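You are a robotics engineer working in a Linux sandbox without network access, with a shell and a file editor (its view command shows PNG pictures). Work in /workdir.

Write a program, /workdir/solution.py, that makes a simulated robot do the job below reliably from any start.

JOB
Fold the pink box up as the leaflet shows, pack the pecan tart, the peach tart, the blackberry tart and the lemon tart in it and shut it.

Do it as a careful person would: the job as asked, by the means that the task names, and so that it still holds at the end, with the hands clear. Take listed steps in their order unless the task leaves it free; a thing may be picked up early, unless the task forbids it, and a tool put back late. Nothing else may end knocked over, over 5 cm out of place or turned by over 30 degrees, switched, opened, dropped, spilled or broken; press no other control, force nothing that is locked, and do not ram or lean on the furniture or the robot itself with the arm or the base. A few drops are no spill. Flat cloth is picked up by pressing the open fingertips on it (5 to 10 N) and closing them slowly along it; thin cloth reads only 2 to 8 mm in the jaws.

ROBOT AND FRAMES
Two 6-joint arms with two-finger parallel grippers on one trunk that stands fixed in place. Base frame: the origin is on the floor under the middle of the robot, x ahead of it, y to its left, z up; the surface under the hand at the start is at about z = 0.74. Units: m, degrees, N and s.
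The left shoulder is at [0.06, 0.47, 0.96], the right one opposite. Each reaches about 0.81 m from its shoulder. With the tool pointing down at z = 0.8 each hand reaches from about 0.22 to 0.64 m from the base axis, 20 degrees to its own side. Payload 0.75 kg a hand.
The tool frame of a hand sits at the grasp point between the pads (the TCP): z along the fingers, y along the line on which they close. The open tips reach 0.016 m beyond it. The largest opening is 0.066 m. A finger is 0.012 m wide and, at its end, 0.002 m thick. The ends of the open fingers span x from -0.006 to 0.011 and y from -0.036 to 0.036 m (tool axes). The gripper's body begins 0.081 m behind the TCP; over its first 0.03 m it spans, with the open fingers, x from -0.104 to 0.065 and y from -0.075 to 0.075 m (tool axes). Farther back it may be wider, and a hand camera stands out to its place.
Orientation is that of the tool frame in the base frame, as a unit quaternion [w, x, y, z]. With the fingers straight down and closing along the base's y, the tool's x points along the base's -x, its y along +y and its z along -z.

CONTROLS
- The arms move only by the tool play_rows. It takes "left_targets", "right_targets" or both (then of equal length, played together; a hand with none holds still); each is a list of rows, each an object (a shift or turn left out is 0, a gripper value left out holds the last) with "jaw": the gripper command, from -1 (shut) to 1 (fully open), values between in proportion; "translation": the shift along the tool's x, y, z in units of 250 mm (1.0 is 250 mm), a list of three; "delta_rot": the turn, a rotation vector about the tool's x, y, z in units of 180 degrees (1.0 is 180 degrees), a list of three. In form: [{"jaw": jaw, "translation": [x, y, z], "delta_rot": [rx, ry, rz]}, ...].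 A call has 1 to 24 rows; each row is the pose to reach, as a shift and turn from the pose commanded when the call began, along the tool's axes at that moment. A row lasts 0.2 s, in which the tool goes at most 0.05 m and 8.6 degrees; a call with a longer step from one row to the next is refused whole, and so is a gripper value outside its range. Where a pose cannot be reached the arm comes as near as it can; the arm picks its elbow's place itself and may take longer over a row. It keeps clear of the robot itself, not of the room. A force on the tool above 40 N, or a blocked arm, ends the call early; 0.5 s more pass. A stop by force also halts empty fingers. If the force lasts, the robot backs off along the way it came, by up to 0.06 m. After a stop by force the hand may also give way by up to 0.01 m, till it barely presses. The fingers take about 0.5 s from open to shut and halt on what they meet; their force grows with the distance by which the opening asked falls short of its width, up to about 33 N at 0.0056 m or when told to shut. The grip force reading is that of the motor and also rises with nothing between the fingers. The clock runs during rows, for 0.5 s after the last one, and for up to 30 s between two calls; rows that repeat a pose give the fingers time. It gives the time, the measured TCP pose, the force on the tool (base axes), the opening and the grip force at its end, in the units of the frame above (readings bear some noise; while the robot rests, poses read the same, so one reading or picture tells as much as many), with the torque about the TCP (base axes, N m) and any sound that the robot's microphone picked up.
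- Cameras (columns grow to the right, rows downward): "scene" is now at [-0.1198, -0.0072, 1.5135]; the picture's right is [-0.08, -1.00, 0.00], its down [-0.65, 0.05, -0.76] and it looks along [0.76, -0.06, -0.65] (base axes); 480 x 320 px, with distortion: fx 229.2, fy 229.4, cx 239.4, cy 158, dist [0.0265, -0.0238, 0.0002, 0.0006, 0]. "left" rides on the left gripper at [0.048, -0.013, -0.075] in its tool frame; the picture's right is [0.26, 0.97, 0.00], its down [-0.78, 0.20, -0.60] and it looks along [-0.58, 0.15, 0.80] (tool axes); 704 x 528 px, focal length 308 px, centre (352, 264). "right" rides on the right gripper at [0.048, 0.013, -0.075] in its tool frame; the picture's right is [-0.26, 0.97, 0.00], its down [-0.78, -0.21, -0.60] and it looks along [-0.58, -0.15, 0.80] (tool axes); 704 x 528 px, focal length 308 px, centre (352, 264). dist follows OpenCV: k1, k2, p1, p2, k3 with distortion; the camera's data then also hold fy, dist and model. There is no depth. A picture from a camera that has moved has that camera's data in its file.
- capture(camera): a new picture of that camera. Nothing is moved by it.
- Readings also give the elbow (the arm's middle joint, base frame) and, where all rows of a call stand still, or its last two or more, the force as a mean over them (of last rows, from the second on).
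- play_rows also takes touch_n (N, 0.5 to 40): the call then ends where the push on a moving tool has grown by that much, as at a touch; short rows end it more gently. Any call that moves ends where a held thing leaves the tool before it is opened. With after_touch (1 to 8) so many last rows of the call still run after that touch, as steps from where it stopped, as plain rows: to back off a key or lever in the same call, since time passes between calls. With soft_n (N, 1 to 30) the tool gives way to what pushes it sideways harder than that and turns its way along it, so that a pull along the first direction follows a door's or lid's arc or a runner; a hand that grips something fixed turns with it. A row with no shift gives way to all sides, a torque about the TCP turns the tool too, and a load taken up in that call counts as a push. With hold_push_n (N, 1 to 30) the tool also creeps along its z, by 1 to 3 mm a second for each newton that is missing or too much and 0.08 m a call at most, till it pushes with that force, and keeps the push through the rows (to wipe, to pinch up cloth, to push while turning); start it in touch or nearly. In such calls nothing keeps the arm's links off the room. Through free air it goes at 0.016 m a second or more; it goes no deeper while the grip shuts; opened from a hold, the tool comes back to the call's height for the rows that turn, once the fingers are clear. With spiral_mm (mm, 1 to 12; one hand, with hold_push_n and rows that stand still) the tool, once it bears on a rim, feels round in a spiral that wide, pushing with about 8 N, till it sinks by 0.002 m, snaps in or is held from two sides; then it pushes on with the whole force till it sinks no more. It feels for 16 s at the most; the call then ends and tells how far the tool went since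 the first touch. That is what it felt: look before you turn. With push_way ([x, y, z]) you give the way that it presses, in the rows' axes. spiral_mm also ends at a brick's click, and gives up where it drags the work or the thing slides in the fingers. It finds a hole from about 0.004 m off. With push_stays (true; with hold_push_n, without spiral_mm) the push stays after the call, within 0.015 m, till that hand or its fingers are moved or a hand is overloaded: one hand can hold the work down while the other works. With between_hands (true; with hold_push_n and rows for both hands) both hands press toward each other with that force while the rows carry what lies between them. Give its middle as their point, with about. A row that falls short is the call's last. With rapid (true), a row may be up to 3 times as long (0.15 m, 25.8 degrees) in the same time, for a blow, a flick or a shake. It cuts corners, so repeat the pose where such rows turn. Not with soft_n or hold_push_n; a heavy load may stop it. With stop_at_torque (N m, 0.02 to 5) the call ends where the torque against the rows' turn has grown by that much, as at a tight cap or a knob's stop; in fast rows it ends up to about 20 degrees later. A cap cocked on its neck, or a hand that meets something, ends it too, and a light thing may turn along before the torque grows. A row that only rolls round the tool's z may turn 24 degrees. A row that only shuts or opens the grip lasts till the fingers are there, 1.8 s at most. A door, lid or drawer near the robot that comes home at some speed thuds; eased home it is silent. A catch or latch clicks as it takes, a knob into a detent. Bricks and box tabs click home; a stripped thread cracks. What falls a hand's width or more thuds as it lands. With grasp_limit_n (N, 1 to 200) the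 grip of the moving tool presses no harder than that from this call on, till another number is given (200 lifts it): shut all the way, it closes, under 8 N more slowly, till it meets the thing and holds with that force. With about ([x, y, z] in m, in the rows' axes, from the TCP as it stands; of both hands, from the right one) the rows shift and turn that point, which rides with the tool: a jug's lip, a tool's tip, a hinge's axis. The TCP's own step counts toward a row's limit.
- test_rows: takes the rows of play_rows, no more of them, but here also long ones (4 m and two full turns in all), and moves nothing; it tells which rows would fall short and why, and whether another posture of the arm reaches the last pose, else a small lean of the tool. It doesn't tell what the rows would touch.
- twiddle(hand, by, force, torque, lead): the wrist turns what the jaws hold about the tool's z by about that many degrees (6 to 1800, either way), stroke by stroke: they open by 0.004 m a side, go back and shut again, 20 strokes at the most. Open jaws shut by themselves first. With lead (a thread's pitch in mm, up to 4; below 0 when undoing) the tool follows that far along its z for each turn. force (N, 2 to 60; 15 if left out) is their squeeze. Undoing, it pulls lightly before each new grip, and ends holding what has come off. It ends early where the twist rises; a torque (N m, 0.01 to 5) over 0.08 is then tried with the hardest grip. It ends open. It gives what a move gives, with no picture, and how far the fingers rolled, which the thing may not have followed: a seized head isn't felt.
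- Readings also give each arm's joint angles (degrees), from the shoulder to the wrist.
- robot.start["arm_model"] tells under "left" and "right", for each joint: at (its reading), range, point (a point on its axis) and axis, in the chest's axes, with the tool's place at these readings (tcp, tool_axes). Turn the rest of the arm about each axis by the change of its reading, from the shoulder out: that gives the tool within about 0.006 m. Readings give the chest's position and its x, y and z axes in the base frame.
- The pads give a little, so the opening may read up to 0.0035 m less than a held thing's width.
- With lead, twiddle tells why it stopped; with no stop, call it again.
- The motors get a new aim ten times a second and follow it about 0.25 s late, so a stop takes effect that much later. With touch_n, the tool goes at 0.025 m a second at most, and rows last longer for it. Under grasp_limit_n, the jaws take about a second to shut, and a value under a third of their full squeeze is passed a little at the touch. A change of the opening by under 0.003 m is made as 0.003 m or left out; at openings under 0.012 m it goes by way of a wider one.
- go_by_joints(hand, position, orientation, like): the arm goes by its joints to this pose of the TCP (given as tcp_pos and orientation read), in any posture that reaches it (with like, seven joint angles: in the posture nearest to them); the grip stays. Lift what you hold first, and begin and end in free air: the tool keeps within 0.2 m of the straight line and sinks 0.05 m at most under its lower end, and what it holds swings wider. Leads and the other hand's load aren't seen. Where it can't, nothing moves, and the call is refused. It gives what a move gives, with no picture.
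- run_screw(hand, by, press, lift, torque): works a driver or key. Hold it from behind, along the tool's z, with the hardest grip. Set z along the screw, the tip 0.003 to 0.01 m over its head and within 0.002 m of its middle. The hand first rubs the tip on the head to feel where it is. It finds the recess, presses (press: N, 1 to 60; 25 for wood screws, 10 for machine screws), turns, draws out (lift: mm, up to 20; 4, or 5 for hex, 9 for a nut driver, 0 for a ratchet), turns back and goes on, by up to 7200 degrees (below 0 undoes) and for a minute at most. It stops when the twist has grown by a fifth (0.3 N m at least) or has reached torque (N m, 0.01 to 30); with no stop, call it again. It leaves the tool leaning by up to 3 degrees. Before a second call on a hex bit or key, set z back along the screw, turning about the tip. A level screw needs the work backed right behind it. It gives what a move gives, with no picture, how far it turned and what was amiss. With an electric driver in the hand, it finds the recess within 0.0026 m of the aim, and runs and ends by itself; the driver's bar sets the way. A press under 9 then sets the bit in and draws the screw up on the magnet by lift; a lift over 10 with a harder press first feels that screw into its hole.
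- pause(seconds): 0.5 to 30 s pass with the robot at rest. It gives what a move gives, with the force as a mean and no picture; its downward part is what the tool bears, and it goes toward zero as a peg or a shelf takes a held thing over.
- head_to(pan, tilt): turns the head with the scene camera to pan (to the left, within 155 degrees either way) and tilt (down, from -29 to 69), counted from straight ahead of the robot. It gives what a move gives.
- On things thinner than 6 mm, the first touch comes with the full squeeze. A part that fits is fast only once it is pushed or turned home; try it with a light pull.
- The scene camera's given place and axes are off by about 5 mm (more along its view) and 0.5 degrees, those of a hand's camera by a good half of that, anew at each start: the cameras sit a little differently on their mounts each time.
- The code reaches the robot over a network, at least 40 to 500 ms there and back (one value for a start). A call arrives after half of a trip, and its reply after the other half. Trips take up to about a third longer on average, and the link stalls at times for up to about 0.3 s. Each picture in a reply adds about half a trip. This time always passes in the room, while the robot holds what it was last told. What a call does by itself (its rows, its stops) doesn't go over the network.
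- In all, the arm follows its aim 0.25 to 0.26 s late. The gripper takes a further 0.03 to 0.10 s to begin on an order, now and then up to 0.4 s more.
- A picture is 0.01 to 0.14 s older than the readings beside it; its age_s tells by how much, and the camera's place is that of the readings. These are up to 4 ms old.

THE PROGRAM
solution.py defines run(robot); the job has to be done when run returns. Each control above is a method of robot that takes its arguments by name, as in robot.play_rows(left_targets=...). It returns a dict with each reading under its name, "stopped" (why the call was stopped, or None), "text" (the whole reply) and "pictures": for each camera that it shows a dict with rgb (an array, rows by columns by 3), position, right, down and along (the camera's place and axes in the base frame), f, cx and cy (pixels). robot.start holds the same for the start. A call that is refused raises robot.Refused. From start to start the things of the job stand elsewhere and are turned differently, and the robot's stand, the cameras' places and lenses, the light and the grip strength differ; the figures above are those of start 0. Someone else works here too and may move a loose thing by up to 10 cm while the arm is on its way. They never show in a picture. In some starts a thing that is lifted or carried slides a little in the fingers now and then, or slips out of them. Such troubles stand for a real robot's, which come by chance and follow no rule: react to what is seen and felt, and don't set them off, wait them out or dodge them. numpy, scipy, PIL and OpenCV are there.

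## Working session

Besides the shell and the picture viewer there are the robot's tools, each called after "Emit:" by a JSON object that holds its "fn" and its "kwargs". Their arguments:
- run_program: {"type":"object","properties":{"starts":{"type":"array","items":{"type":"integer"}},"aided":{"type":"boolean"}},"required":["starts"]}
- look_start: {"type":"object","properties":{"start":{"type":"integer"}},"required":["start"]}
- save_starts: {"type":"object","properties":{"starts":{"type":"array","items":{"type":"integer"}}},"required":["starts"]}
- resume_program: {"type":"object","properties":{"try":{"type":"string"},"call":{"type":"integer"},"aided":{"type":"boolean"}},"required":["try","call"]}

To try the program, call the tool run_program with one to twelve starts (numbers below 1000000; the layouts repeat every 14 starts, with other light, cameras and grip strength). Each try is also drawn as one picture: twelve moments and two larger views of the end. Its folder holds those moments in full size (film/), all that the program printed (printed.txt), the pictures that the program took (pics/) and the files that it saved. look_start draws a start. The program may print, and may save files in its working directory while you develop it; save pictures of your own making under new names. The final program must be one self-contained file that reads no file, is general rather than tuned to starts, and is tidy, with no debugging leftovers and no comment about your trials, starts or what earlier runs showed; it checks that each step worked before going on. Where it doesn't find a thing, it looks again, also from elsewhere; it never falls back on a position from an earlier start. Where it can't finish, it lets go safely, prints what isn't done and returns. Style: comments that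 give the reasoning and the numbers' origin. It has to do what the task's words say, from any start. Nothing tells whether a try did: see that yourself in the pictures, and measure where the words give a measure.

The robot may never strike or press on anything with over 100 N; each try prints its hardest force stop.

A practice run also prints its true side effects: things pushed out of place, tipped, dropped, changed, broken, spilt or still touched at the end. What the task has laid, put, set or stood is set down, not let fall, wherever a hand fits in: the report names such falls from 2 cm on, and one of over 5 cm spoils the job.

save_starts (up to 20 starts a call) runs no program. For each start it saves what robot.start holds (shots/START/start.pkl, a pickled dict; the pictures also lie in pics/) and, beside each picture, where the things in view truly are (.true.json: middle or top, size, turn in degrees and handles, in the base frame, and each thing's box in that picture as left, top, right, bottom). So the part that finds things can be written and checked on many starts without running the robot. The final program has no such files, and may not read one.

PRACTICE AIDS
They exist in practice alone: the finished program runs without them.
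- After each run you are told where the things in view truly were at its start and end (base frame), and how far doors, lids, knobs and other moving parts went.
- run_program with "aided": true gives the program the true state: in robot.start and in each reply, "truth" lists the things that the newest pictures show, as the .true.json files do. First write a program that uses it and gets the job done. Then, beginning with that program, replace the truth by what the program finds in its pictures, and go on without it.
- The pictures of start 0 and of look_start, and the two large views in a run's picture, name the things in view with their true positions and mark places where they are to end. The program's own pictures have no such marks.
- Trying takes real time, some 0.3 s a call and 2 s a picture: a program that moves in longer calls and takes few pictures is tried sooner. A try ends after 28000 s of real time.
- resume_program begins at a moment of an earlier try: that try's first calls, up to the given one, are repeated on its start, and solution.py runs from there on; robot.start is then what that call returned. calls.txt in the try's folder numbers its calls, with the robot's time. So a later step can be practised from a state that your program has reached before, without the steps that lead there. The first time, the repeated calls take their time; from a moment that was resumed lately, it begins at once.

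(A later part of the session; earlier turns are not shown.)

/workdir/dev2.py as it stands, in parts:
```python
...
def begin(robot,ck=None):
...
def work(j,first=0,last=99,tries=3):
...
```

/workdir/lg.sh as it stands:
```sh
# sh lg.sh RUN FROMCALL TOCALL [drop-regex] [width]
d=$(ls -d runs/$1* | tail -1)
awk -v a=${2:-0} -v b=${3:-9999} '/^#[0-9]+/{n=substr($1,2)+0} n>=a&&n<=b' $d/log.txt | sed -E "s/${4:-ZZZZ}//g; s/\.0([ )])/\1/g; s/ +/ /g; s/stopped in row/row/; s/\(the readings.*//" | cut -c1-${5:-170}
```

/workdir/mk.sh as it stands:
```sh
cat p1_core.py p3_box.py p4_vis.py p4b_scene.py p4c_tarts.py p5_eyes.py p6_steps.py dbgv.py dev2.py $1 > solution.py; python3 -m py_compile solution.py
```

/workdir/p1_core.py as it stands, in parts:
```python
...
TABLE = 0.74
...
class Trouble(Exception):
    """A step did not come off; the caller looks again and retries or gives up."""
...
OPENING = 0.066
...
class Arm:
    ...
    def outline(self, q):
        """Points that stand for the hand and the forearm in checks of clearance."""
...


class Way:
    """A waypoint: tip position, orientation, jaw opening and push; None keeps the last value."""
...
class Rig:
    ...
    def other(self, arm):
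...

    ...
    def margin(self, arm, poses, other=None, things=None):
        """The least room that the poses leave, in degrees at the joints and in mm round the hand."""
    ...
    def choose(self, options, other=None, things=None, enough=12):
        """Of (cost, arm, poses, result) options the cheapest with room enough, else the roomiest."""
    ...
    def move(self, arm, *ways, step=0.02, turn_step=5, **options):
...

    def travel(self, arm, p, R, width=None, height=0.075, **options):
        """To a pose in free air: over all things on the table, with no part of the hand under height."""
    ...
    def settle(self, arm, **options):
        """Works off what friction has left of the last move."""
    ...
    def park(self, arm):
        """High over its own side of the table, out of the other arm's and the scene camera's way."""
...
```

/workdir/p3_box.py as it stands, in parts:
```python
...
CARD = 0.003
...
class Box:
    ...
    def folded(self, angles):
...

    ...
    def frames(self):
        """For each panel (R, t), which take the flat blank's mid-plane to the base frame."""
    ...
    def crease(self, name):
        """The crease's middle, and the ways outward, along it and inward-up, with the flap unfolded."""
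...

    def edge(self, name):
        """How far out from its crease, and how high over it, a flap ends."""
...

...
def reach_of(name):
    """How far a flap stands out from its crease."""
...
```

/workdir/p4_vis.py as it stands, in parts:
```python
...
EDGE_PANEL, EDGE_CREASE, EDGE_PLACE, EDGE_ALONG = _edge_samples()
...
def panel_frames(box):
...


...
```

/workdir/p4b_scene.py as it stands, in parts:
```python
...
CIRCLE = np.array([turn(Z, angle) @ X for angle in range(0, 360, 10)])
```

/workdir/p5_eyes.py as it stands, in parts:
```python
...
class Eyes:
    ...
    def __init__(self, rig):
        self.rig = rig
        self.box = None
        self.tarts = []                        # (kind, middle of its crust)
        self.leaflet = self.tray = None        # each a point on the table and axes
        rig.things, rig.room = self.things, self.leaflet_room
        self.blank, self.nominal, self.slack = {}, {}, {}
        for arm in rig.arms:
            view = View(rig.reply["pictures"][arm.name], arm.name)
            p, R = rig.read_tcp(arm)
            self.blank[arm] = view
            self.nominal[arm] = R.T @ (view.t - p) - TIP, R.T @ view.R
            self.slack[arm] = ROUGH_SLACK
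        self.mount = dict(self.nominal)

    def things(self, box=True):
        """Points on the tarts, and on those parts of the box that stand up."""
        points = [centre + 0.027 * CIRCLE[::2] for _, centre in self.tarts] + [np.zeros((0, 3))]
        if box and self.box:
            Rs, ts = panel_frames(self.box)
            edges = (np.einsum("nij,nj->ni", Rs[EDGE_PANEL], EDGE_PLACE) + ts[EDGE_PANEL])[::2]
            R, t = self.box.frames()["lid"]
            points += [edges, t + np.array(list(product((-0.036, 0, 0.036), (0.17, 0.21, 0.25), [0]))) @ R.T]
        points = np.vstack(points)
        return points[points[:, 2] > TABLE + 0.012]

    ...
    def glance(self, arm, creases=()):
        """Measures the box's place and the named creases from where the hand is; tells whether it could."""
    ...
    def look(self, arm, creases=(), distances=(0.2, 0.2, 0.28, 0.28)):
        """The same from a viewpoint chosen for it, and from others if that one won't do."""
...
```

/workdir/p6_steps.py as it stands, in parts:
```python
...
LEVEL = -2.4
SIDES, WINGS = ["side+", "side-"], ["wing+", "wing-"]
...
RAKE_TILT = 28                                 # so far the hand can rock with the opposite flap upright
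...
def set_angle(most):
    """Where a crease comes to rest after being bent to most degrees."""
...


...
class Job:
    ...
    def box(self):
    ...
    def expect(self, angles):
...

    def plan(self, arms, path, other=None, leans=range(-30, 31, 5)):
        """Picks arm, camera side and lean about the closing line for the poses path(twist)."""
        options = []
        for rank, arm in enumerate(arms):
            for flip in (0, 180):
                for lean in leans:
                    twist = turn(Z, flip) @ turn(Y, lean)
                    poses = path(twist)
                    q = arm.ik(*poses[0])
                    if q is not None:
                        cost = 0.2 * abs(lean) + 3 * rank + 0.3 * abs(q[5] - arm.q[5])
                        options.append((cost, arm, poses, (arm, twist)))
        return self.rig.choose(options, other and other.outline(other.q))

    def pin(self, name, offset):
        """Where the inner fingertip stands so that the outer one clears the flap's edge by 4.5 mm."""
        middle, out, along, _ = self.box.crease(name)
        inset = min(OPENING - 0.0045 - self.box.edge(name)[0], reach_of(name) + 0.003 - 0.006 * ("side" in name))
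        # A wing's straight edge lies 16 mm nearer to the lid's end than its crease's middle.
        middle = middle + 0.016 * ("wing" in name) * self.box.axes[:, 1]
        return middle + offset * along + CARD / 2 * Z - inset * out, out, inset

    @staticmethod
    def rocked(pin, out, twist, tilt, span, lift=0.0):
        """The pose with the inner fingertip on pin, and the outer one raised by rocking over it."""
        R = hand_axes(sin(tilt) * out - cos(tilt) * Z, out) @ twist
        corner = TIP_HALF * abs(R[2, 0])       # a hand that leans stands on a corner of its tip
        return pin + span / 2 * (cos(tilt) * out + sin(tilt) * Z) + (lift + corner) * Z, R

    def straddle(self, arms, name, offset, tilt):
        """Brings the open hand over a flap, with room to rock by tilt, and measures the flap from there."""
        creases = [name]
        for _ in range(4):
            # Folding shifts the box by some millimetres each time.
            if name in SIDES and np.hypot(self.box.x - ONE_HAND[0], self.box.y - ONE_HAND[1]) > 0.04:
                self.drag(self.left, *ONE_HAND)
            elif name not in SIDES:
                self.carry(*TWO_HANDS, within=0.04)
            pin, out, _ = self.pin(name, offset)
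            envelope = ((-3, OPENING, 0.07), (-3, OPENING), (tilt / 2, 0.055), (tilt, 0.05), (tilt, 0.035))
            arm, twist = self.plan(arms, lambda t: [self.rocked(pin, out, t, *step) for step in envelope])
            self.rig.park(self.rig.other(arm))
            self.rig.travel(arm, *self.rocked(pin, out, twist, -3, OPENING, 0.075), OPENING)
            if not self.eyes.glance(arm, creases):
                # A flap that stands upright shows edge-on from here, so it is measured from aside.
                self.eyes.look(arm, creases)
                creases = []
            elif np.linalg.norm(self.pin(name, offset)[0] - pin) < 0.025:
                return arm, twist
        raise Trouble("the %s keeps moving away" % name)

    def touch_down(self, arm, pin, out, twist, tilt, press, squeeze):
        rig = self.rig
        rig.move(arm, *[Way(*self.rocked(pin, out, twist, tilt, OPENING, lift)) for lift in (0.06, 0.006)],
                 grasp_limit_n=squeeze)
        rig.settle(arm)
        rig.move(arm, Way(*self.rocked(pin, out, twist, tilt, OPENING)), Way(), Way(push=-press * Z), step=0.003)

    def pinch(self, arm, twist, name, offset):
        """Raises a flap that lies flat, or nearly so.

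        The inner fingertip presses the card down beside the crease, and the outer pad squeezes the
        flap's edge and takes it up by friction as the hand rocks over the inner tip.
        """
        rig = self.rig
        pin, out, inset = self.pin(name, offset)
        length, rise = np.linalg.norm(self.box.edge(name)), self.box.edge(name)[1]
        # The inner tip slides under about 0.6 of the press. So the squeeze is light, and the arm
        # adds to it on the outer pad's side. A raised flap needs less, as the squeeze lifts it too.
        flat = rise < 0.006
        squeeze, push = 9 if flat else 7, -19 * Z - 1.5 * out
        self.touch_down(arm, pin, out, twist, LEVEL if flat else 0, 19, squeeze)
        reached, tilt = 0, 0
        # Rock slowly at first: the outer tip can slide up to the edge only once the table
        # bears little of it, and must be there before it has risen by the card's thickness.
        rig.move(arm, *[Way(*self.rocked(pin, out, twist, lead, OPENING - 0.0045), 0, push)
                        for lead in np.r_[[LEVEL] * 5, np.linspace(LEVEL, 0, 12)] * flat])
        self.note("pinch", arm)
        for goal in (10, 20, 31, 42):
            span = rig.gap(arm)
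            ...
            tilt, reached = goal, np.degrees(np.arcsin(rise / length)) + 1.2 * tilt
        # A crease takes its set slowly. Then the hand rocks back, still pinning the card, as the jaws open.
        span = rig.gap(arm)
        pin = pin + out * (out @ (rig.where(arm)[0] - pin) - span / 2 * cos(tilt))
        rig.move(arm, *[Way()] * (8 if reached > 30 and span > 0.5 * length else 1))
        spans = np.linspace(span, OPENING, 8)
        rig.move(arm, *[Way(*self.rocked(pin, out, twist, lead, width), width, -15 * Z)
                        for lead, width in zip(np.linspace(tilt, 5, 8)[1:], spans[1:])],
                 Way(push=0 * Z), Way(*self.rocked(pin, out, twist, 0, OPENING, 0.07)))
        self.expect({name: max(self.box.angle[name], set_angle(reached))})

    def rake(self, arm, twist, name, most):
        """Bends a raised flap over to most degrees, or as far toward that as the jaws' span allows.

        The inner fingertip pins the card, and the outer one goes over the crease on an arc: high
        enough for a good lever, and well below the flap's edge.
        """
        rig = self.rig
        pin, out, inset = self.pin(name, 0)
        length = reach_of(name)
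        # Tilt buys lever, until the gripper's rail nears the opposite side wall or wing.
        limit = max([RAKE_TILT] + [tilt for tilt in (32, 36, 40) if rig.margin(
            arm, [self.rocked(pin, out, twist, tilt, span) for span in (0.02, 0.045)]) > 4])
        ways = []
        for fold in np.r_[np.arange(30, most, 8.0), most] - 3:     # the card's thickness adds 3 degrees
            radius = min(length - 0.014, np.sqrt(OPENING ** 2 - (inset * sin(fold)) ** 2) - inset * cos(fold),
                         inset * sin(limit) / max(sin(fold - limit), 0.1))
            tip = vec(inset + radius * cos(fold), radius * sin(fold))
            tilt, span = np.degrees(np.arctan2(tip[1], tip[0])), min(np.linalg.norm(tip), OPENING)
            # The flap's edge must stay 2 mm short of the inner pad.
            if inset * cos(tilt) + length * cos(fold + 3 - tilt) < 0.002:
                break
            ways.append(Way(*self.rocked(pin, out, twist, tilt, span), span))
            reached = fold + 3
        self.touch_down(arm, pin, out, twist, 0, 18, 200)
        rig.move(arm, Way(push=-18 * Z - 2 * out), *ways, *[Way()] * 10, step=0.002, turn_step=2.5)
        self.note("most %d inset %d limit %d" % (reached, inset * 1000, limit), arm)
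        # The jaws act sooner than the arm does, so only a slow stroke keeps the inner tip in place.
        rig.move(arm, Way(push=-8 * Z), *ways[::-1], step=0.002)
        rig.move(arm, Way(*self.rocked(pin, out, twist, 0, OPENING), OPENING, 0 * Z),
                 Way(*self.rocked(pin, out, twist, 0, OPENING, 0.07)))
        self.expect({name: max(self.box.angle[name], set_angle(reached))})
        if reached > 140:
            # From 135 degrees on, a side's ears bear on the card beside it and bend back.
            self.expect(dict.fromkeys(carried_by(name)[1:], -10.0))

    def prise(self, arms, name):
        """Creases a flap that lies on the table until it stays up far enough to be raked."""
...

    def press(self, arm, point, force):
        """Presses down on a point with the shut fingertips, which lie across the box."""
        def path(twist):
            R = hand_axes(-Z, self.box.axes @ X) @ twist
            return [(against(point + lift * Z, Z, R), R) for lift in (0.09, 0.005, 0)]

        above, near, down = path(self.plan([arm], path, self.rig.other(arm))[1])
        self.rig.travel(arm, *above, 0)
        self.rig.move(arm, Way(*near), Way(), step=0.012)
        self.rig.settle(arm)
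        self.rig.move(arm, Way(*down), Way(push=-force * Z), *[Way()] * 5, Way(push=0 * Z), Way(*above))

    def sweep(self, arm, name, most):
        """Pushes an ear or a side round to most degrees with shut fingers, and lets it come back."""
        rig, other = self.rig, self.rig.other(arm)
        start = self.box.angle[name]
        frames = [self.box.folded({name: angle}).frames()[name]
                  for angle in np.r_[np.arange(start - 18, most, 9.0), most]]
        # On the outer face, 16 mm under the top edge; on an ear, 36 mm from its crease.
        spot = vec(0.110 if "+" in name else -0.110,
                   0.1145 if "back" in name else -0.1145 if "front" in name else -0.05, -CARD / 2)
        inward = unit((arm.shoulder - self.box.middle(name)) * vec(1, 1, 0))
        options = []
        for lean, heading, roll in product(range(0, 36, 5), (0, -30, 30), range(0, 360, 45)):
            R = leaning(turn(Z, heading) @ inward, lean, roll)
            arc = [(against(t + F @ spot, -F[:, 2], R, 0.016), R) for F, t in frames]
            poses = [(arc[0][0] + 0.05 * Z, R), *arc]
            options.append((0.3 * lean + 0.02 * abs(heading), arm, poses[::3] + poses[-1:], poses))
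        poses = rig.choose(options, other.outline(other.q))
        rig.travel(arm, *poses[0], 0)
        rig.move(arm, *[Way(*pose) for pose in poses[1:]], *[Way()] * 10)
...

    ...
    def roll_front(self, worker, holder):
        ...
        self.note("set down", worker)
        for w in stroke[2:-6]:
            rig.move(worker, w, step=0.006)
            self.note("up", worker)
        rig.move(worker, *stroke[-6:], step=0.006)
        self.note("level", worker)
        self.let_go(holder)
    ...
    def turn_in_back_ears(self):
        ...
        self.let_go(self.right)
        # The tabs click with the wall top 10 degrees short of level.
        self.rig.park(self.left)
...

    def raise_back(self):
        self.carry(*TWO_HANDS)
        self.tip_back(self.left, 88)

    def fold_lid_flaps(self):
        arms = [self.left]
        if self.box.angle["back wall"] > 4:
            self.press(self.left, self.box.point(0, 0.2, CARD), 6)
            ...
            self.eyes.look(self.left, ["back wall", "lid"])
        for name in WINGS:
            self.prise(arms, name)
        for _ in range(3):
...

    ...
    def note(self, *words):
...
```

```bash
cd /workdir && python3 - <<'E'
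s=open('p6_steps.py').read()
s=s.replace('''        for w in stroke[2:-6]:
            rig.move(worker, w, step=0.006)
            self.note("up", worker)
        rig.move(worker, *stroke[-6:], step=0.006)
''','''        rig.move(worker, *stroke[2:], step=0.006)
''')
open('p6_steps.py','w').write(s)
E
cat > e3.py <<'E'
def main(robot):
    j,done=begin(robot,'077_start8/ck_3.pkl'); work(j,4,9,tries=1)
E
sh mk.sh e3.py
```

```text
(no output)
```

Emit:
{"fn": "resume_program", "kwargs": {"try": "077_start8", "call": 266, "aided": true}}

```text
start 8: the program ran to its end; ended at 1130 s after 300 calls; force stops 0; side effects: none; picture: runs/078_start8/film.png
truly, at the start (base frame, m): pink box middle [0.445, 0.049, 0.741], turned 1.0 degrees; pecan tart middle [0.453, -0.267, 0.755], turned -179.0 degrees; pink box inside top [0.445, 0.051, 0.743], turned 1.0 degrees; peach tart middle [0.371, -0.269, 0.755], turned -142.0 degrees; blackberry tart middle [0.455, -0.357, 0.755], turned -105.0 degrees; lemon tart middle [0.373, -0.359, 0.755], turned -68.0 degrees; small baking sheet middle [0.413, -0.313, 0.744], turned -179.0 degrees; pink box left side middle [0.343, 0.048, 0.741], turned to -0.0 degrees (shut 90.0, open 0.0); pink box left front ear middle [0.344, -0.059, 0.741], turned to -0.0 degrees (shut 90.0, open 0.0); pink box left back ear middle [0.342, 0.155, 0.741], turned to 0.0 degrees (shut 90.0, open 0.0); pink box front wall middle [0.446, -0.058, 0.741], turned to -0.0 degrees (shut 90.0, open 0.0); pink box wall top middle [0.446, -0.087, 0.741], turned to -0.0 degrees (shut 90.0, open 0.0); pink box inner wall middle [0.446, -0.115, 0.741], turned to 0.0 degrees (shut 90.0, open 0.0); pink box back wall middle [0.444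, 0.157, 0.741], turned to -0.0 degrees (shut 90.0, open 0.0); pink box left lid wing middle [0.351, 0.261, 0.741], turned to 0.0 degrees (shut 90.0, open 0.0); pink box right side middle [0.547, 0.05, 0.741], turned to -0.0 degrees (shut 90.0, open 0.0)
truly, at the end (base frame, m): pink box middle [0.427, 0.031, 0.741], turned 13.0 degrees; pecan tart middle [0.453, -0.267, 0.755], turned -179.0 degrees; pink box inside top [0.426, 0.033, 0.743], turned 13.0 degrees; peach tart middle [0.371, -0.269, 0.755], turned -142.0 degrees; blackberry tart middle [0.455, -0.357, 0.755], turned -105.0 degrees; lemon tart middle [0.373, -0.359, 0.755], turned -68.0 degrees; pink box lid flap middle [0.363, 0.313, 0.828], turned to 0.3 degrees (shut 90.0, open 0.0); pink box lid middle [0.383, 0.225, 0.791], turned to -2.4 degrees (shut 90.0, open 0.0); small baking sheet middle [0.413, -0.313, 0.744], turned -179.0 degrees; pink box left lid wing middle [0.293, 0.208, 0.792], turned to 0.1 degrees (shut 90.0, open 0.0); pink box right lid wing middle [0.472, 0.248, 0.793], turned to 0.5 degrees (shut 90.0, open 0.0); pink box back wall middle [0.404, 0.133, 0.752], turned to 24.4 degrees (shut 90.0, open 0.0); pink box left back ear middle [0.361, 0.101, 0.768], turned to 81.7 degrees (shut 90.0, open 0.0); pink box right back ear middle [0.456, 0.121, 0.768], turned to 84.5 degrees (shut 90.0, open 0.0)
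truly, parts that move: pink box left side turns from 90 (shut) to 0 (open) degrees: -0 at the start, -0 to 145.6 on the way, 88.9 at the end; pink box left front ear turns from 90 (shut) to 0 (open) degrees: -0 at the start, -25.6 to 147.3 on the way, 89.6 at the end; pink box left back ear turns from 90 (shut) to 0 (open) degrees: 0 at the start, -25.5 to 145.8 on the way, 81.7 at the end; pink box front wall turns from 90 (shut) to 0 (open) degrees: -0 at the start, -0 to 90.5 on the way, 89.5 at the end; pink box wall top turns from 90 (shut) to 0 (open) degrees: -0 at the start, -0.1 to 97.7 on the way, 82.9 at the end; pink box inner wall turns from 90 (shut) to 0 (open) degrees: 0 at the start, -0.1 to 111.5 on the way, 96.2 at the end; pink box back wall turns from 90 (shut) to 0 (open) degrees: -0 at the start, -0.3 to 83 on the way, 24.4 at the end; pink box left lid wing turns from 90 (shut) to 0 (open) degrees: 0 at the start, 0 to 0.2 on the way, 0.1 at the end
```

```bash
cd /workdir; sh lg.sh 078 0 999 'sup [0-9/]+|(FE|S)[+-]=-?[0-9]+|FW=[0-9]+' 150 | grep -vE "^LOOK|t10|t31|pinch " | head -90
```

```text
#270 sweep back ear+ 156 L e[-0.2 0.9 -1.3] F[-6 5 2] w0 (430 35 0) BE+=152 BE-=-8 WT=81 IW=99
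#277 sweep back ear- 156 L e[ 5.1 4.2 -1.2] F[-4 6 3] w0 (434 30 0) BE+=86 BE-=146 WT=81 IW=99
#288 pressed (432 31 0) BE+=86 BE-=82 WT=83 IW=96
#288 DONE turn in the back ears (432 31 0) BE+=86 BE-=82 WT=83 IW=96
CK 4 call 288 t 624.7
#295 grip L e[-0.5 -0.9 3.7] F[ 1 -1 0] w2 (431 32 0) BE+=86 BE-=82 WT=83 IW=96
#297 tipped L e[-0.4 -1.9 5.5] F[ 0 0 11] w2 (429 104 -1) BE-=89 WT=83 IW=96 BW=83 TILT83 z0.822
#302 DONE raise the back wall (434 32 1) BE+=85 BE-=84 WT=83 BW=30
CK 5 call 302 t 662.6
#329 grip L e[ 0.2 -0.2 -0.3] F[ 0 -2 5] w2 (434 27 16) BE+=85 BE-=82 WT=83 IW=96 BW=24 TILT2 z0.745
#330 carried L e[-0.5 -0.9 -0.2] F[ 7 -11 -4] w2 (430 40 0) BE+=85 BE-=82 WT=83 IW=96 BW=24 TILT2 z0.745
#358 grip L e[ 1.4 -0.3 1.3] F[ 6 -8 0] w2 (429 27 14) BE+=85 BE-=82 WT=83 IW=96 BW=24 TILT3 z0.746
#359 carried L e[-0.4 -1.2 1.5] F[ 6 -10 0] w2 (430 39 0) BE+=85 BE-=82 WT=83 IW=96 BW=24 TILT3 z0.746
MOVED #396 fold the lid's wings and flap : the box keeps moving away @ fold_lid_flaps prise straddle carry grip approach
#406 grip L e[-0.1 0.1 -1.4] F[-4 8 1] w2 (424 18 27) BE+=85 BE-=82 WT=83 IW=96 BW=25 TILT2 z0.744
#407 carried L e[-3.7 -3.4 -0.8] F[ 6 -11 -2] w2 (428 35 0) BE+=85 BE-=82 WT=83 IW=96 BW=25 TILT3 z0.745
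#434 grip L e[0.2 0.1 1.4] F[ 2 -4 0] w2 (422 16 17) BE+=85 BE-=82 WT=83 IW=96 BW=25 TILT2 z0.745
#435 carried L e[-2.2 -1.7 1. ] F[ 7 -10 0] w2 (428 36 0) BE+=85 BE-=82 WT=83 IW=96 BW=25 TILT2 z0.745
#461 grip L e[ 0.4 0. -0.3] F[ 1 -2 4] w2 (427 24 15) BE+=85 BE-=82 WT=83 IW=96 BW=25 TILT3 z0.745
#462 carried L e[ 0.4 -0.9 -0.1] F[ 6 -10 -2] w2 (430 40 0) BE+=85 BE-=82 WT=83 IW=96 BW=25 TILT2 z0.745
#488 grip L e[ 0.6 -0.7 0.2] F[-6 8 2] w2 (427 28 18) BE+=85 BE-=82 WT=83 IW=96 BW=24 TILT2 z0.745
#489 carried L e[ 1. -1.6 0.2] F[ 7 -11 -4] w2 (431 39 1) BE+=85 BE-=82 WT=83 IW=96 BW=24 TILT2 z0.744
#516 grip L e[ 0.6 0.9 -0.7] F[-2 4 2] w2 (426 23 16) BE+=84 BE-=82 WT=83 IW=96 BW=25 TILT2 z0.745
#517 carried L e[-3.3 -0.2 -0.6] F[ 7 -10 -4] w2 (427 38 0) BE+=84 BE-=82 WT=83 IW=96 BW=25 TILT2 z0.745
#541 grip L e[-0.7 0. -1.6] F[ 2 -3 6] w2 (419 19 15) BE+=84 BE-=82 WT=83 IW=96 BW=25 TILT2 z0.744
#542 carried L e[-0.1 -0.4 -1. ] F[ 6 -10 -4] w2 (429 41 0) BE+=84 BE-=82 WT=83 IW=96 BW=24 TILT3 z0.745
TROUBLE #564 fold the lid's wings and flap : the wing+ doesn't come up @ fold_lid_flaps prise
#565 state (427 31 13) BE+=84 BE-=82 BW=24 LID=-2
GAVE UP fold the lid's wings and flap
```

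```bash
cd /workdir && sh lg.sh 078 296 360 'sup [0-9/]+|(FE|S|BE)[+-]=-?[0-9]+|(FW|WT|IW)=[0-9]+' 150 | head -40
```

```text
#297 tipped L e[-0.4 -1.9 5.5] F[ 0 0 11] w2 (429 104 -1) BW=83 TILT83 z0.822
LOOK47 (434 32.2 0.7) BW=30 sd 0.6 1 | true (434 32 1) BW=30
#302 DONE raise the back wall (434 32 1) BW=30
CK 5 call 302 t 662.6
LOOK48 (433.9 31.8 0.7) BW=27 sd 0.7 1 | true (434 32 1) BW=27
LOOK49 (434.4 33.1 0.9) sd 2 | true (434 32 1) 
#312 pinch L e[-15.7 3. -27.5] F[10 -6 -4] w9.4 (437 32 9) BW=25 LID=-2 TILT10 z0.756
LOOK50 (436.5 33.1 8) W+=-3 sd 3.3 | true (436 32 8) 
LOOK51 (437.1 32.8 8.1) sd 2.1 | true (436 32 8) 
#321 pinch L e[-14.6 5.6 -24.6] F[ 8 -4 -4] w1.6 (434 29 17) BW=24 LID=-2 TILT13 z0.76
LOOK52 (434.7 27 15.3) W+=3 sd 1.5 | true (434 27 15) 
LOOK53 (432.7 28.2 15.3) sd | true (434 27 15) 
#329 grip L e[ 0.2 -0.2 -0.3] F[ 0 -2 5] w2 (434 27 16) BW=24 TILT2 z0.745
#330 carried L e[-0.5 -0.9 -0.2] F[ 7 -11 -4] w2 (430 40 0) BW=24 TILT2 z0.745
LOOK54 (428.4 41.1 0.2) sd 1 0.7 | true (429 40 0) 
LOOK55 (430.6 42 0.6) W+=5 sd 1.8 | true (429 40 0) 
#339 pinch L e[-14.7 0.6 -23.8] F[10 -5 -3] w0.8 (429 35 9) BW=24 LID=-2 TILT11 z0.756
LOOK56 (428.2 35 7.4) W+=2 sd 2.1 | true (428 35 8) 
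LOOK57 (429.6 35.8 7.8) W+=5 sd 1.9 | true (428 35 8) 
#348 pinch L e[-15. 5.2 -23.9] F[ 9 -3 -4] w0.8 (428 29 15) BW=24 LID=-2 TILT13 z0.76
LOOK58 (428.1 26.5 14.3) sd 2.8 | true (428 27 14) 
LOOK59 (426.5 27.8 14.6) sd | true (428 27 14) 
#358 grip L e[ 1.4 -0.3 1.3] F[ 6 -8 0] w2 (429 27 14) BW=24 TILT3 z0.746
#359 carried L e[-0.4 -1.2 1.5] F[ 6 -10 0] w2 (430 39 0) BW=24 TILT3 z0.746
LOOK60 (428.3 40 -0.1) sd 1 0.7 | true (430 39 0) 
LOOK61 (430.5 40.8 0.2) W+=1 sd 2.2 | true (430 39 0) 
```

```bash
cd /workdir && sed -n 150,307p p4_vis.py; grep -n "things(" p*.py | cut -c1-140
```

```text
        strength *= np.clip((inner - 0.03) / 0.04, 0, 1) * (light[1] > np.log(58))
        strength *= np.where((light[6] < np.log(52)) & (light[1] > np.log(100)), 0.2, 1)
        offsets = offsets[3 * one:3 * one + n]
        best = np.clip((strength * np.exp(-0.5 * (offsets / (0.9 * reach)) ** 2)).argmax(1), 1, n - 2)
        a, b, c = (strength[np.arange(len(best)), best + k] for k in (-1, 0, 1))
        found = offsets[best] + stride * np.clip(0.5 * (a - c) / np.minimum(a - 2 * b + c, -1e-6), -1, 1)
        self.target = self.pixels + self.normal * found[:, None]
        self.clarity = np.clip((b - 0.2) / 0.5, 0, 1) * (b >= np.maximum(a, c) * 0.9)
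        return self

    def misfit(self, frames, shift):
        Rs, ts = frames
        points = np.einsum("nij,nj->ni", Rs[self.panel], self.place) + ts[self.panel]
        return ((self.view.project(points, shift)[0] - self.target) * self.normal).sum(1)


def support(views, box, panels=None, reach=2.0):
    """How many of the edge points that should show are found, and how many should show."""
    outlines = [Outline(view, box, panels).search(reach) for view in views]
    return sum(o.clarity @ o.weight for o in outlines), sum(o.weight.sum() for o in outlines)


def borne_out(views, box, panels, least):
    found, due = support(views, box, panels)
    return found > max(least, 0.6 * due)


def changed(box, changes):
    """The box with x, y, yaw and crease angles changed by the given amounts."""
    moved = box.copy(**{k: getattr(box, k) + v for k, v in changes.items() if k not in CREASES})
    return moved.folded({k: box.angle[k] + v for k, v in changes.items() if k in CREASES})


def linearise(outlines, box, doubt):
    """The misfits, and how they change per spread of each unknown: the box's, then the cameras'."""
    def misfits(frames, shifts):
        return np.concatenate([o.misfit(frames, s) for o, s in zip(outlines, shifts)])

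    frames, still = panel_frames(box), np.zeros((len(outlines), 6))
    slack = np.concatenate([o.view.slack for o in outlines])
    misfit = misfits(frames, still)
    columns = [misfits(panel_frames(changed(box, {k: 1e-3 * v})), still) for k, v in doubt.items()]
    columns += [misfits(frames, d.reshape(-1, 6)) for d in 1e-3 * np.diag(slack)]
    return misfit, (np.array(columns) - misfit).T / 1e-3


def refine(views, box, doubt, reaches=(12, 8, 5, 3, 2, 2), panels=None):
    """Fits the box, and small shifts of the cameras, to the edges.

    doubt gives the prior spread of what may change: "x" and "y" in m, "yaw" and creases in
    degrees. Returns the box, the shifted views and the spread that is left.
    """
    count = len(doubt)
    spread = np.r_[list(doubt.values()), np.concatenate([view.slack for view in views])]

    def state(x):
        shifts = (x * spread)[count:].reshape(-1, 6)
        return changed(box, dict(zip(doubt, x * spread))), [v.shifted(s) for v, s in zip(views, shifts)]

    x = np.zeros(len(spread))
    for reach in reaches:
        current, shifted = state(x)
        outlines = [Outline(view, current, panels).search(reach) for view in shifted]
        trust = np.concatenate([o.clarity * o.weight for o in outlines])
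        misfit, J = linearise(outlines, current, doubt)
        scale, change = max(0.8, 0.3 * reach), np.zeros_like(x)
        for wide in (2, 2, 1, 1, 1, 1):
            # Neighbouring points err together, so each counts as a third of a measurement.
            w = trust / (1 + ((misfit + J @ change) / (wide * scale)) ** 2) ** 2 / scale ** 2 / 3
            A = J.T @ (J * w[:, None]) + np.eye(len(x))
            change = -np.linalg.solve(A, J.T @ (w * misfit) + x)
        x = x + change
    return (*state(x), dict(zip(doubt, np.sqrt(np.diag(np.linalg.inv(A))) * spread)))


def promise(view, box, doubt):
    """How much a picture from this view would tell about the unknowns (log of the gain)."""
    outline = Outline(view, box)
    outline.target = outline.pixels
    _, J = linearise([outline], box, doubt)
    A = J.T @ (J * outline.weight[:, None]) / 3 + np.eye(J.shape[1])
    return -0.5 * np.log(np.diag(np.linalg.inv(A))[:len(doubt)]).sum()


def carried_by(name):
    """A panel and all that hang on it."""
    return [name] + [c for child in CREASES if PANELS[child][0] == name for c in carried_by(child)]


def merit(views, box, panels=None, reach=2.0):
    """Edges found count for a guess, and edges missed count half as much against it."""
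    found, due = support(views, box, panels, reach)
    return found - 0.35 * due


def scan(views, box, name):
    """The crease's angles that the edges bear out best."""
    angles = np.arange(-15, 170, 3.0)
    score = np.array([merit(views, box.folded({name: a}), carried_by(name), 5.0) for a in angles])
    peaks = [k for k in np.argsort(-score) if score[k] >= score[max(k - 2, 0):k + 3].max()]
    return angles[peaks[:2]]


POSE_DOUBT = {"x": 0.01, "y": 0.01, "yaw": 3.0}


def measure(views, box, creases):
    """Fits the box's place and the named creases, which may be far from what was expected."""
    loose = [panel for name in creases for panel in carried_by(name)]
    # Any flap that stands up may have been nudged by a few degrees.
    raised = {name: 4.0 for name in CREASES if box.middle(name)[2] > TABLE + CARD}
    doubt = {**POSE_DOUBT, **raised, **dict.fromkeys(creases, 10.0)}
    fits = [refine(views, box, doubt, (25, 16, 10, 6, 4, 3, 2, 2))]
    placed, shifted, _ = refine(views, box, POSE_DOUBT, (35, 25, 16, 10, 6, 4),
                                [panel for panel in PANELS if panel not in loose])
    fits.append(refine(views, placed, doubt, (8, 5, 3, 2, 2)))
    for name in creases:
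        best = max(fits, key=lambda fit: merit(fit[1], fit[0]))[0]
        start = placed.folded(best.angle)
        fits += [refine(views, start.folded({name: angle}), doubt, (8, 5, 3, 2, 2))
                 for angle in scan(shifted, start, name)]
    return max(fits, key=lambda fit: merit(fit[1], fit[0]))


# ---------------------------------------------------------------- calibration

# Outline points of the two open fingertips in the left camera's picture, and the tips' corners.
TIP_PIXELS = {-1: [(190, 173.5), (249.2, 170.2), (248.4, 199.6), (198.3, 289.5)],
              1: [(500, 245.3), (452.2, 219.1), (439.8, 242.7), (448.5, 289.5)]}
TIP_CORNERS = np.array([TIP + (x * 0.00515, side * OPENING / 2, 0) for side in (-1, 1) for x in (1, -1)])


def tip_corners(view, hand):
    """The four corners of the dark fingertips in a picture, each where two fitted lines cross."""
    value = view.smooth.max(2)
    shifts = np.mgrid[-30:31, -30:31].reshape(2, -1).T
    corners = []
    for side in (-1, 1):
        shape = np.array(TIP_PIXELS[side if hand == "left" else -side]) - 0.5
        if hand == "right":
            shape[:, 0] = view.rgb.shape[1] - 1 - shape[:, 0]
        points = np.array([np.linspace(a + 0.12 * (b - a), b - 0.12 * (b - a), 20)
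                           for a, b in zip(shape, shape[1:])])
        normals = np.array([unit((b - a)[::-1] * [1, -1]) for a, b in zip(shape, shape[1:])])[:, None]
        normals *= np.sign((normals * (points[:, :1] - shape.mean(0))).sum(2, keepdims=True))
        tries = points + shifts[:, None, None]
        contrast = np.log((view.sample(value, tries + 2.5 * normals) + 8)
                          / (view.sample(value, tries - 2.5 * normals) + 8))
        points = points + shifts[np.minimum(contrast, 0.6).sum((1, 2)).argmax()]
        offsets = np.arange(-5, 5.01, 0.25)
        rise = np.diff(view.sample(value, points[:, :, None] + normals[:, :, None] * offsets[:, None]))
        rise = np.maximum(rise, 0) ** 3 + 1e-9
        points = points + normals * ((rise * (offsets[:-1] + 0.125)).sum(2) / rise.sum(2))[..., None]
        fits = [cv2.fitLine(p.astype("f4"), cv2.DIST_WELSCH, 0.5, 0.01, 0.01).ravel().astype(float)
                for p in points]
        lines = [np.cross([x, y, 1], [x + dx, y + dy, 1]) for dx, dy, x, y in fits]
        corners += [c[:2] / c[2] for c in (np.cross(lines[0], lines[1]), np.cross(lines[1], lines[2]))]
    return np.array(corners)
p1_core.py:261:        things = self.things() if things is None else things
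p1_core.py:283:        things = self.things() if things is None else things
p1_core.py:378:        shares, things = np.linspace(0, 1, 121), self.things()
p5_eyes.py:26:    def things(self, box=True):
p5_eyes.py:77:        busy, things = other.outline(other.q), self.things()
p5_eyes.py:165:    def find_things(self):
p6_steps.py:307:        things, others = self.eyes.things(), self.eyes.things(box=False)
p6_steps.py:507:        things = eyes.things()
p6_steps.py:649:        self.eyes.find_things()
```

```bash
cd /workdir && python3 - <<'E'
s=open('p5_eyes.py').read()
a=s.index("    def things(self, box=True):"); b=s.index("        points = np.vstack(points)\n        return points[points[:, 2] > TABLE + 0.012]")
s=s[:a]+'''    def things(self, box):
        """Points on the tarts, and on those parts of a box that stand up."""
        points = [centre + 0.027 * CIRCLE[::2] for _, centre in self.tarts] + [np.zeros((0, 3))]
        if box:
            Rs, ts = panel_frames(box)
            edges = (np.einsum("nij,nj->ni", Rs[EDGE_PANEL], EDGE_PLACE) + ts[EDGE_PANEL])[::2]
            R, t = box.frames()["lid"]
            points += [edges, t + np.array(list(product((-0.036, 0, 0.036), (0.17, 0.21, 0.25), [0]))) @ R.T]
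'''+s[b:]
s=s.replace("rig.things, rig.room = self.things, self.leaflet_room","rig.things, rig.room = lambda: self.things(self.box), self.leaflet_room")
s=s.replace("busy, things = other.outline(other.q), self.things()","busy, things = other.outline(other.q), self.things(self.box)")
open('p5_eyes.py','w').write(s)

s=open('p6_steps.py').read()
s=s.replace("self.eyes.things(), self.eyes.things(box=False)","self.rig.things(), self.eyes.things(None)")
s=s.replace("things = eyes.things()\n","things = rig.things()\n")
s=s.replace("def plan(self, arms, path, other=None, leans=range(-30, 31, 5)):","def plan(self, arms, path, other=None, things=None):")
s=s.replace("for lean in leans:\n                    twist","for lean in range(-30, 31, 5):\n                    twist")
s=s.replace("return self.rig.choose(options, other and other.outline(other.q))","return self.rig.choose(options, other and other.outline(other.q), things)")
a=s.index("    def pin(self, name, offset):"); b=s.index("    @staticmethod\n    def rocked")
s=s[:a]+'''    def pressed(self, name, share=1.0):
        """The box when a finger beside this flap has taken it that share of the way down to the table.

        Once the back wall is creased the lid stands off the table. Pressed down, it makes the
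        light box rear up behind it, which does no harm.
        """
        return self.box.folded({crease: (1 - share) * self.box.angle[crease] for crease in ("back wall", "lid")
                                if name not in SIDES})

    def pin(self, name, offset, share=1.0):
        """Where the inner fingertip stands so that the outer one clears the flap's edge by 4.5 mm."""
        middle, out, along, up = self.pressed(name, share).crease(name)
        inset = min(OPENING - 0.0045 - self.box.edge(name)[0], reach_of(name) + 0.003 - 0.006 * (name in SIDES))
        # A wing's straight edge lies 16 mm nearer to the lid's end than its crease's middle.
        offset += 0.016 * (name in WINGS) * np.sign(along @ self.box.axes @ Y)
        return middle + offset * along + CARD / 2 * up - inset * out, out, inset

'''+s[b:]
a=s.index("            pin, out, _ = self.pin(name, offset)\n            envelope"); b=s.index("    def pinch(")
s=s[:a]+'''            pin, out, _ = self.pin(name, offset)
            envelope = ((-3, OPENING, 0.07), (-3, OPENING), (tilt / 2, 0.055), (tilt, 0.05), (tilt, 0.035))
            arm, twist = self.plan(arms, lambda t: [self.rocked(pin, out, t, *step) for step in envelope],
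                                   things=self.eyes.things(self.pressed(name)))
            self.rig.park(self.rig.other(arm))
            self.rig.travel(arm, *self.rocked(self.pin(name, offset, 0)[0], out, twist, -3, OPENING, 0.065), OPENING)
            if not self.eyes.glance(arm, creases):
                # A flap that stands upright shows edge-on from here, so it is measured from aside.
                self.eyes.look(arm, creases)
                creases = []
            elif np.linalg.norm(self.pin(name, offset)[0] - pin) < 0.025:
                return arm, twist
        raise Trouble("the %s keeps moving away" % name)

    def touch_down(self, arm, twist, name, offset, tilt, press, squeeze):
        """Pins the card to the table beside a flap's crease; returns the way back up."""
        rig, out = self.rig, self.pin(name, offset)[1]
        stages = [(0, 0.055), (0, 0.006)] + [(share, 0.006) for share in (0.25, 0.5, 0.75, 1) if name not in SIDES]
        ways = [Way(*self.rocked(self.pin(name, offset, share)[0], out, twist, tilt, OPENING, lift))
                for share, lift in stages]
        rig.move(arm, *ways, grasp_limit_n=squeeze)
        rig.settle(arm)
        rig.move(arm, Way(ways[-1].p - 0.006 * Z), Way(), Way(push=-press * Z), step=0.003)
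        return ways[::-1]

'''+s[b:]
s=s.replace("self.touch_down(arm, pin, out, twist, LEVEL if flat else 0, 19, squeeze)","retreat = self.touch_down(arm, twist, name, offset, LEVEL if flat else 0, 19, squeeze)")
s=s.replace("Way(push=0 * Z), Way(*self.rocked(pin, out, twist, 0, OPENING, 0.07)))\n        self.expect({name: max(self.box.angle[name], set_angle(reached))})\n\n    def rake","Way(push=0 * Z), *retreat)\n        self.expect({name: max(self.box.angle[name], set_angle(reached))})\n\n    def rake")
s=s.replace("self.touch_down(arm, pin, out, twist, 0, 18, 200)","retreat = self.touch_down(arm, twist, name, 0, 0, 18, 200)")
s=s.replace('''        rig.move(arm, Way(*self.rocked(pin, out, twist, 0, OPENING), OPENING, 0 * Z),
                 Way(*self.rocked(pin, out, twist, 0, OPENING, 0.07)))
''','''        rig.move(arm, Way(*self.rocked(pin, out, twist, 0, OPENING), OPENING, 0 * Z), *retreat)
''')
s=s.replace('''        limit = max([RAKE_TILT] + [tilt for tilt in (32, 36, 40) if rig.margin(
            arm, [self.rocked(pin, out, twist, tilt, span) for span in (0.02, 0.045)]) > 4])
''','''        things = self.eyes.things(self.pressed(name))
        limit = max([RAKE_TILT] + [tilt for tilt in (32, 36, 40) if rig.margin(
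            arm, [self.rocked(pin, out, twist, tilt, span) for span in (0.02, 0.045)], things=things) > 4])
''')
a=s.index("    def press(self, arm, point, force):"); b=s.index("    def sweep(")
s=s[:a]+s[b:]
a=s.index("        # The tabs click with the wall top 10 degrees short"); b=s.index("\n    def raise_back")
s=s[:a]+s[b:]
a=s.index('''        if self.box.angle["back wall"] > 4:'''); b=s.index("        for name in WINGS:\n            self.prise(arms, name)")
s=s[:a]+s[b:]
open('p6_steps.py','w').write(s)
E
cat > e3.py <<'E'
def main(robot):
    j,done=begin(robot,'078_start8/ck_5.pkl'); work(j,6,9,tries=1)
E
sh mk.sh e3.py
```

```text
(no output)
```

Emit:
{"fn": "resume_program", "kwargs": {"try": "078_start8", "call": 302, "aided": true}}

```text
start 8: the program ran to its end; ended at 1236 s after 268 calls; force stops 0; side effects: none; picture: runs/079_start8/film.png
truly, at the start (base frame, m): pink box middle [0.445, 0.049, 0.741], turned 1.0 degrees; pecan tart middle [0.453, -0.267, 0.755], turned -179.0 degrees; pink box inside top [0.445, 0.051, 0.743], turned 1.0 degrees; peach tart middle [0.371, -0.269, 0.755], turned -142.0 degrees; blackberry tart middle [0.455, -0.357, 0.755], turned -105.0 degrees; lemon tart middle [0.373, -0.359, 0.755], turned -68.0 degrees; small baking sheet middle [0.413, -0.313, 0.744], turned -179.0 degrees; pink box left side middle [0.343, 0.048, 0.741], turned to -0.0 degrees (shut 90.0, open 0.0); pink box left front ear middle [0.344, -0.059, 0.741], turned to -0.0 degrees (shut 90.0, open 0.0); pink box left back ear middle [0.342, 0.155, 0.741], turned to 0.0 degrees (shut 90.0, open 0.0); pink box front wall middle [0.446, -0.058, 0.741], turned to -0.0 degrees (shut 90.0, open 0.0); pink box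 wall top middle [0.446, -0.087, 0.741], turned to -0.0 degrees (shut 90.0, open 0.0); pink box inner wall middle [0.446, -0.115, 0.741], turned to 0.0 degrees (shut 90.0, open 0.0); pink box back wall middle [0.444, 0.157, 0.741], turned to -0.0 degrees (shut 90.0, open 0.0); pink box left lid wing middle [0.351, 0.261, 0.741], turned to 0.0 degrees (shut 90.0, open 0.0); pink box right side middle [0.547, 0.05, 0.741], turned to -0.0 degrees (shut 90.0, open 0.0)
truly, at the end (base frame, m): pink box middle [0.418, -0.04, 0.741], turned 0.0 degrees; small baking sheet middle [0.413, -0.313, 0.744], turned -179.0 degrees; pink box wall top middle [0.419, -0.118, 0.793], turned to 82.9 degrees (shut 90.0, open 0.0); pink box front wall middle [0.419, -0.121, 0.767], turned to 89.5 degrees (shut 90.0, open 0.0); pink box inner wall middle [0.419, -0.114, 0.768], turned to 96.2 degrees (shut 90.0, open 0.0); pink box lid flap middle [0.419, -0.11, 0.774], turned to 87.9 degrees (shut 90.0, open 0.0)
truly, parts that move: pink box left side turns from 90 (shut) to 0 (open) degrees: -0 at the start, -0 to 89.8 on the way, 89.5 at the end; pink box left front ear turns from 90 (shut) to 0 (open) degrees: -0 at the start, -0 to 89.6 on the way, 89.6 at the end; pink box left back ear turns from 90 (shut) to 0 (open) degrees: 0 at the start, -8.4 to 145.8 on the way, 89.4 at the end; pink box front wall turns from 90 (shut) to 0 (open) degrees: -0 at the start, -0 to 90 on the way, 89.5 at the end; pink box wall top turns from 90 (shut) to 0 (open) degrees: -0 at the start, -0 to 82.9 on the way, 82.9 at the end; pink box inner wall turns from 90 (shut) to 0 (open) degrees: 0 at the start, 0 to 99.2 on the way, 96.2 at the end; pink box back wall turns from 90 (shut) to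 0 (open) degrees: -0 at the start, -0.3 to 90.5 on the way, 87.5 at the end; pink box left lid wing turns from 90 (shut) to 0 (open) degrees: 0 at the start, 0 to 164.9 on the way, 92.4 at the end
```

```bash
cd /workdir; sh lg.sh 079 0 999 'sup [0-9/]+|(FE|S|BE)[+-]=-?[0-9]+|(FW|WT|IW)=[0-9]+' 150 | grep -vE "^LOOK|t10|t31" | head -90
```

```text
#307 pinch L e[ 0.2 0.2 -1. ] F[12 -4 13] w61.6 (434 42 1) BW=28 W+=3 TILT28 z0.779
#309 t20 L e[-9.9 1.6 -4.5] F[-3 2 16] w39 (434 42 2) BW=28 W+=5 TILT28 z0.779
#317 pinch L e[-0.5 0.3 -1. ] F[11 -4 14] w62 (434 39 2) BW=26 W+=9 TILT26 z0.777
#319 t20 L e[-0.9 1.6 -0.5] F[10 -4 14] w58.9 (434 40 3) BW=26 W+=38 TILT26 z0.777
#321 t42 L e[ 0.2 2.1 -0.3] F[ 7 0 19] w48.8 (432 39 4) BW=26 W+=61 TILT26 z0.777
#329 pinch L e[-1.4 0.4 -0.9] F[ 5 -2 14] w57.7 (432 39 4) BW=26 W+=34 TILT26 z0.777
#331 t20 L e[-6.9 0.8 -3.5] F[ 5 -2 14] w33.5 (432 39 4) BW=26 W+=90 TILT26 z0.777
#341 pinch L e[-1.3 1.1 -0.9] F[-7 4 20] w60.1 (427 38 4) BW=25 W+=63 W-=4 TILT25 z0.776
#343 t20 L e[-0.3 1.1 -0.6] F[-10 3 22] w57.7 (427 38 4) BW=25 W+=63 W-=31 TILT25 z0.776
#345 t42 L e[-3.1 1.1 -0.9] F[-13 3 26] w48 (427 38 4) BW=25 W+=63 W-=56 TILT25 z0.776
#353 pinch L e[ 0.4 0.4 -0.7] F[-3 0 16] w59.3 (427 38 4) BW=25 W+=63 W-=28 TILT25 z0.776
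#355 t20 L e[ 0.9 0.7 -1.1] F[-9 2 20] w51.1 (427 38 4) BW=25 W+=63 W-=60 TILT25 z0.776
#357 t42 L e[ 3. 0.9 -4.7] F[-6 0 15] w27.3 (427 38 4) BW=25 W+=63 W-=108 TILT25 z0.776
#372 most 163 inset 42 limit 36 L e[-0.5 2.4 -0.5] F[ 0 4 21] w15.2 (432 38 2) BW=25 W+=162 W-=64 TILT25 z0.776
#384 most 163 inset 42 limit 36 L e[ 6. 1.1 -0.7] F[ 2 -3 19] w16 (431 38 2) BW=25 W+=76 W-=165 TILT25 z0.776
#395 pinch L e[-0. 0.4 -1.2] F[-4 3 19] w60.1 (430 37 2) BW=25 W+=76 W-=92 FL=3 TILT25 z0.776
#397 t20 L e[-0.2 0.4 -1.2] F[-5 8 22] w57.7 (430 37 2) BW=25 W+=76 W-=92 FL=30 TILT25 z0.776
#399 t42 L e[-0.3 3.4 -1.7] F[-1 10 24] w48.4 (431 37 2) BW=25 W+=76 W-=92 FL=54 TILT25 z0.776
#407 pinch L e[-0.4 0. -1. ] F[-2 2 15] w60.1 (431 37 2) BW=25 W+=76 W-=92 FL=26 TILT25 z0.776
#409 t20 L e[-1.2 -3. -2.5] F[ 0 4 14] w47.2 (431 37 2) BW=25 W+=76 W-=92 FL=69 TILT25 z0.776
#411 t42 L e[-3.4 -2.7 -4.4] F[-1 6 20] w8.6 (431 37 2) BW=25 W+=76 W-=92 FL=148 TILT25 z0.776
#426 most 163 inset 46 limit 36 L e[-1.7 2.8 -0.5] F[ 1 2 13] w19.9 (429 37 2) BW=25 W+=161 W-=81 FL=78 TILT25 z0.776
#441 most 163 inset 46 limit 40 L e[-0.6 0.4 -0.2] F[-5 0 24] w22.6 (428 36 2) BW=25 W+=94 W-=158 FL=78 TILT25 z0.776
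#448 DONE fold the lid's wings and flap (429 28 2) BW=25 LID=-1 W+=94 W-=92 FL=78
CK 6 call 448 t 992.1
TARTS70 peac [0.8 0.8] 1.00 r26.5; blac [1.3 0.9] 1.00 r26.7; lemo [1.2 0.6] 1.00 r26.5; peca [1.2 1.2] 1.00 r26.8 next 0.29
#458 grip L e[-0.2 -2.1 -1.1] F[-5 8 1] w2 (429 28 2) BW=25 LID=-1 W+=94 W-=92 TILT2 z0.744
#459 carried L e[-2.4 -0.4 -0.8] F[-6 11 2] w2 (418 -40 0) BW=25 LID=-1 W+=94 W-=92 TILT2 z0.745
#467 DONE set the box ready for packing (418 -40 0) BW=26 LID=-2 W+=94
CK 7 call 467 t 1029.3
TARTS76 next 0.24
TARTS77 peca [1.1 0.8] 1.00 r26.5 next 0.35
TARTS78 peca [1.8 1.1] 0.99 r26.6 next 0.39
#480 took R e[ 1.3 -2.5 0.2] F[0 0 1] w41.7 (418 -40 0) FL=78
#482 over R e[-1.1 0.3 0.4] F[ -8 -11 1] w42.1 (418 -40 0) BW=26
#484 put R e[-1.3 0.5 0.9] F[1 1 5] w42.1 (418 -40 0) BW=26
TARTS80 peca [0.4 1.4] 1.00 r26.6 next 0.19
TARTS81 peac [1.2 0.8] 1.00 r26.5 next 0.33
TARTS82 peac [1.7 0.7] 1.00 r26.6 next 0.42
#495 took R e[ 0.3 -1.2 -0.4] F[-1 0 2] w41.3 (418 -40 0) FL=78
#498 over R e[-1. -0.5 0.6] F[ -8 -11 0] w44.9 (418 -40 0) BW=26
#502 put R e[-0.1 -1.9 -0.6] F[-4 -4 4] w44.9 (418 -39 0) BW=26
TARTS84 peca [-0.3 1.5] 1.00 r26.6; peac [-0. 1.6] 1.00 r26.5 next 0.25
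TARTS85 blac [1.7 0.7] 1.00 r26.5 next 0.31
TARTS86 blac [1.9 0.9] 1.00 r26.5 next 0.35
#514 took R e[-0.1 -0.9 -0.4] F[0 0 3] w45.2 (418 -39 0) W-=92 FL=78
#516 over R e[-1.7 0.6 -0.6] F[ -8 -10 0] w45.2 (418 -39 0) BW=26
#519 put R e[ 0.2 -1.2 0.9] F[-1 -2 3] w45.2 (418 -39 0) BW=26
TARTS88 peac [1.2 2.4] 1.00 r26.8; peca [0.7 2.1] 1.00 r26.6; blac [0.9 2. ] 1.00 r26.6 next 0.2
TARTS89 lemo [1.7 0.5] 1.00 r26.5 next 0.17
TARTS90 lemo [1.9 0.5] 1.00 r26.6 next 0.28
#532 took R e[ 0.3 -2.2 0.5] F[0 0 4] w43.3 (418 -39 0) W-=92 FL=78
#534 over R e[-0.6 0.5 -0.4] F[-8 -9 1] w43.3 (418 -39 0) BW=26
#536 put R e[-0.8 0.5 1.3] F[2 1 3] w43.3 (418 -39 0) BW=26
TARTS92 peca [0.1 1.6] 1.00 r26.8; blac [0.3 1.6] 1.00 r26.5; peac [0.5 1.5] 1.00 r26.5; lemo [0.5 1.4] 1.00 r26.5 next 0.08
#540 DONE pack the tarts (418 -39 0) BW=26
CK 8 call 540 t 1154.6
#557 swung L e[2.8 1.9 1.3] F[-5 7 3] w0 (418 -38 0) BW=90 LID=69 W+=94 W-=92 FL=78
#559 tucked R e[-0.3 2.6 0.5] F[-7 -6 1] w0 (418 -39 0) BW=90 LID=69 W+=94 W-=92 FL=104
#560 ajar L e[3.3 1.1 5.3] F[-6 9 6] w0 (418 -40 0) BW=90 LID=76 W+=94 W-=92 FL=106
#562 home L e[ 1.3 2.3 -3.7] F[-1 3 7] w0 (418 -40 0) BW=90 LID=92 W+=94 W-=92 FL=88
#566 DONE shut the lid (418 -40 0) BW=88 LID=92 W+=94 W-=92 FL=88
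CK 9 call 566 t 1225.3
#570 END (418 -40 0) FL=88
```

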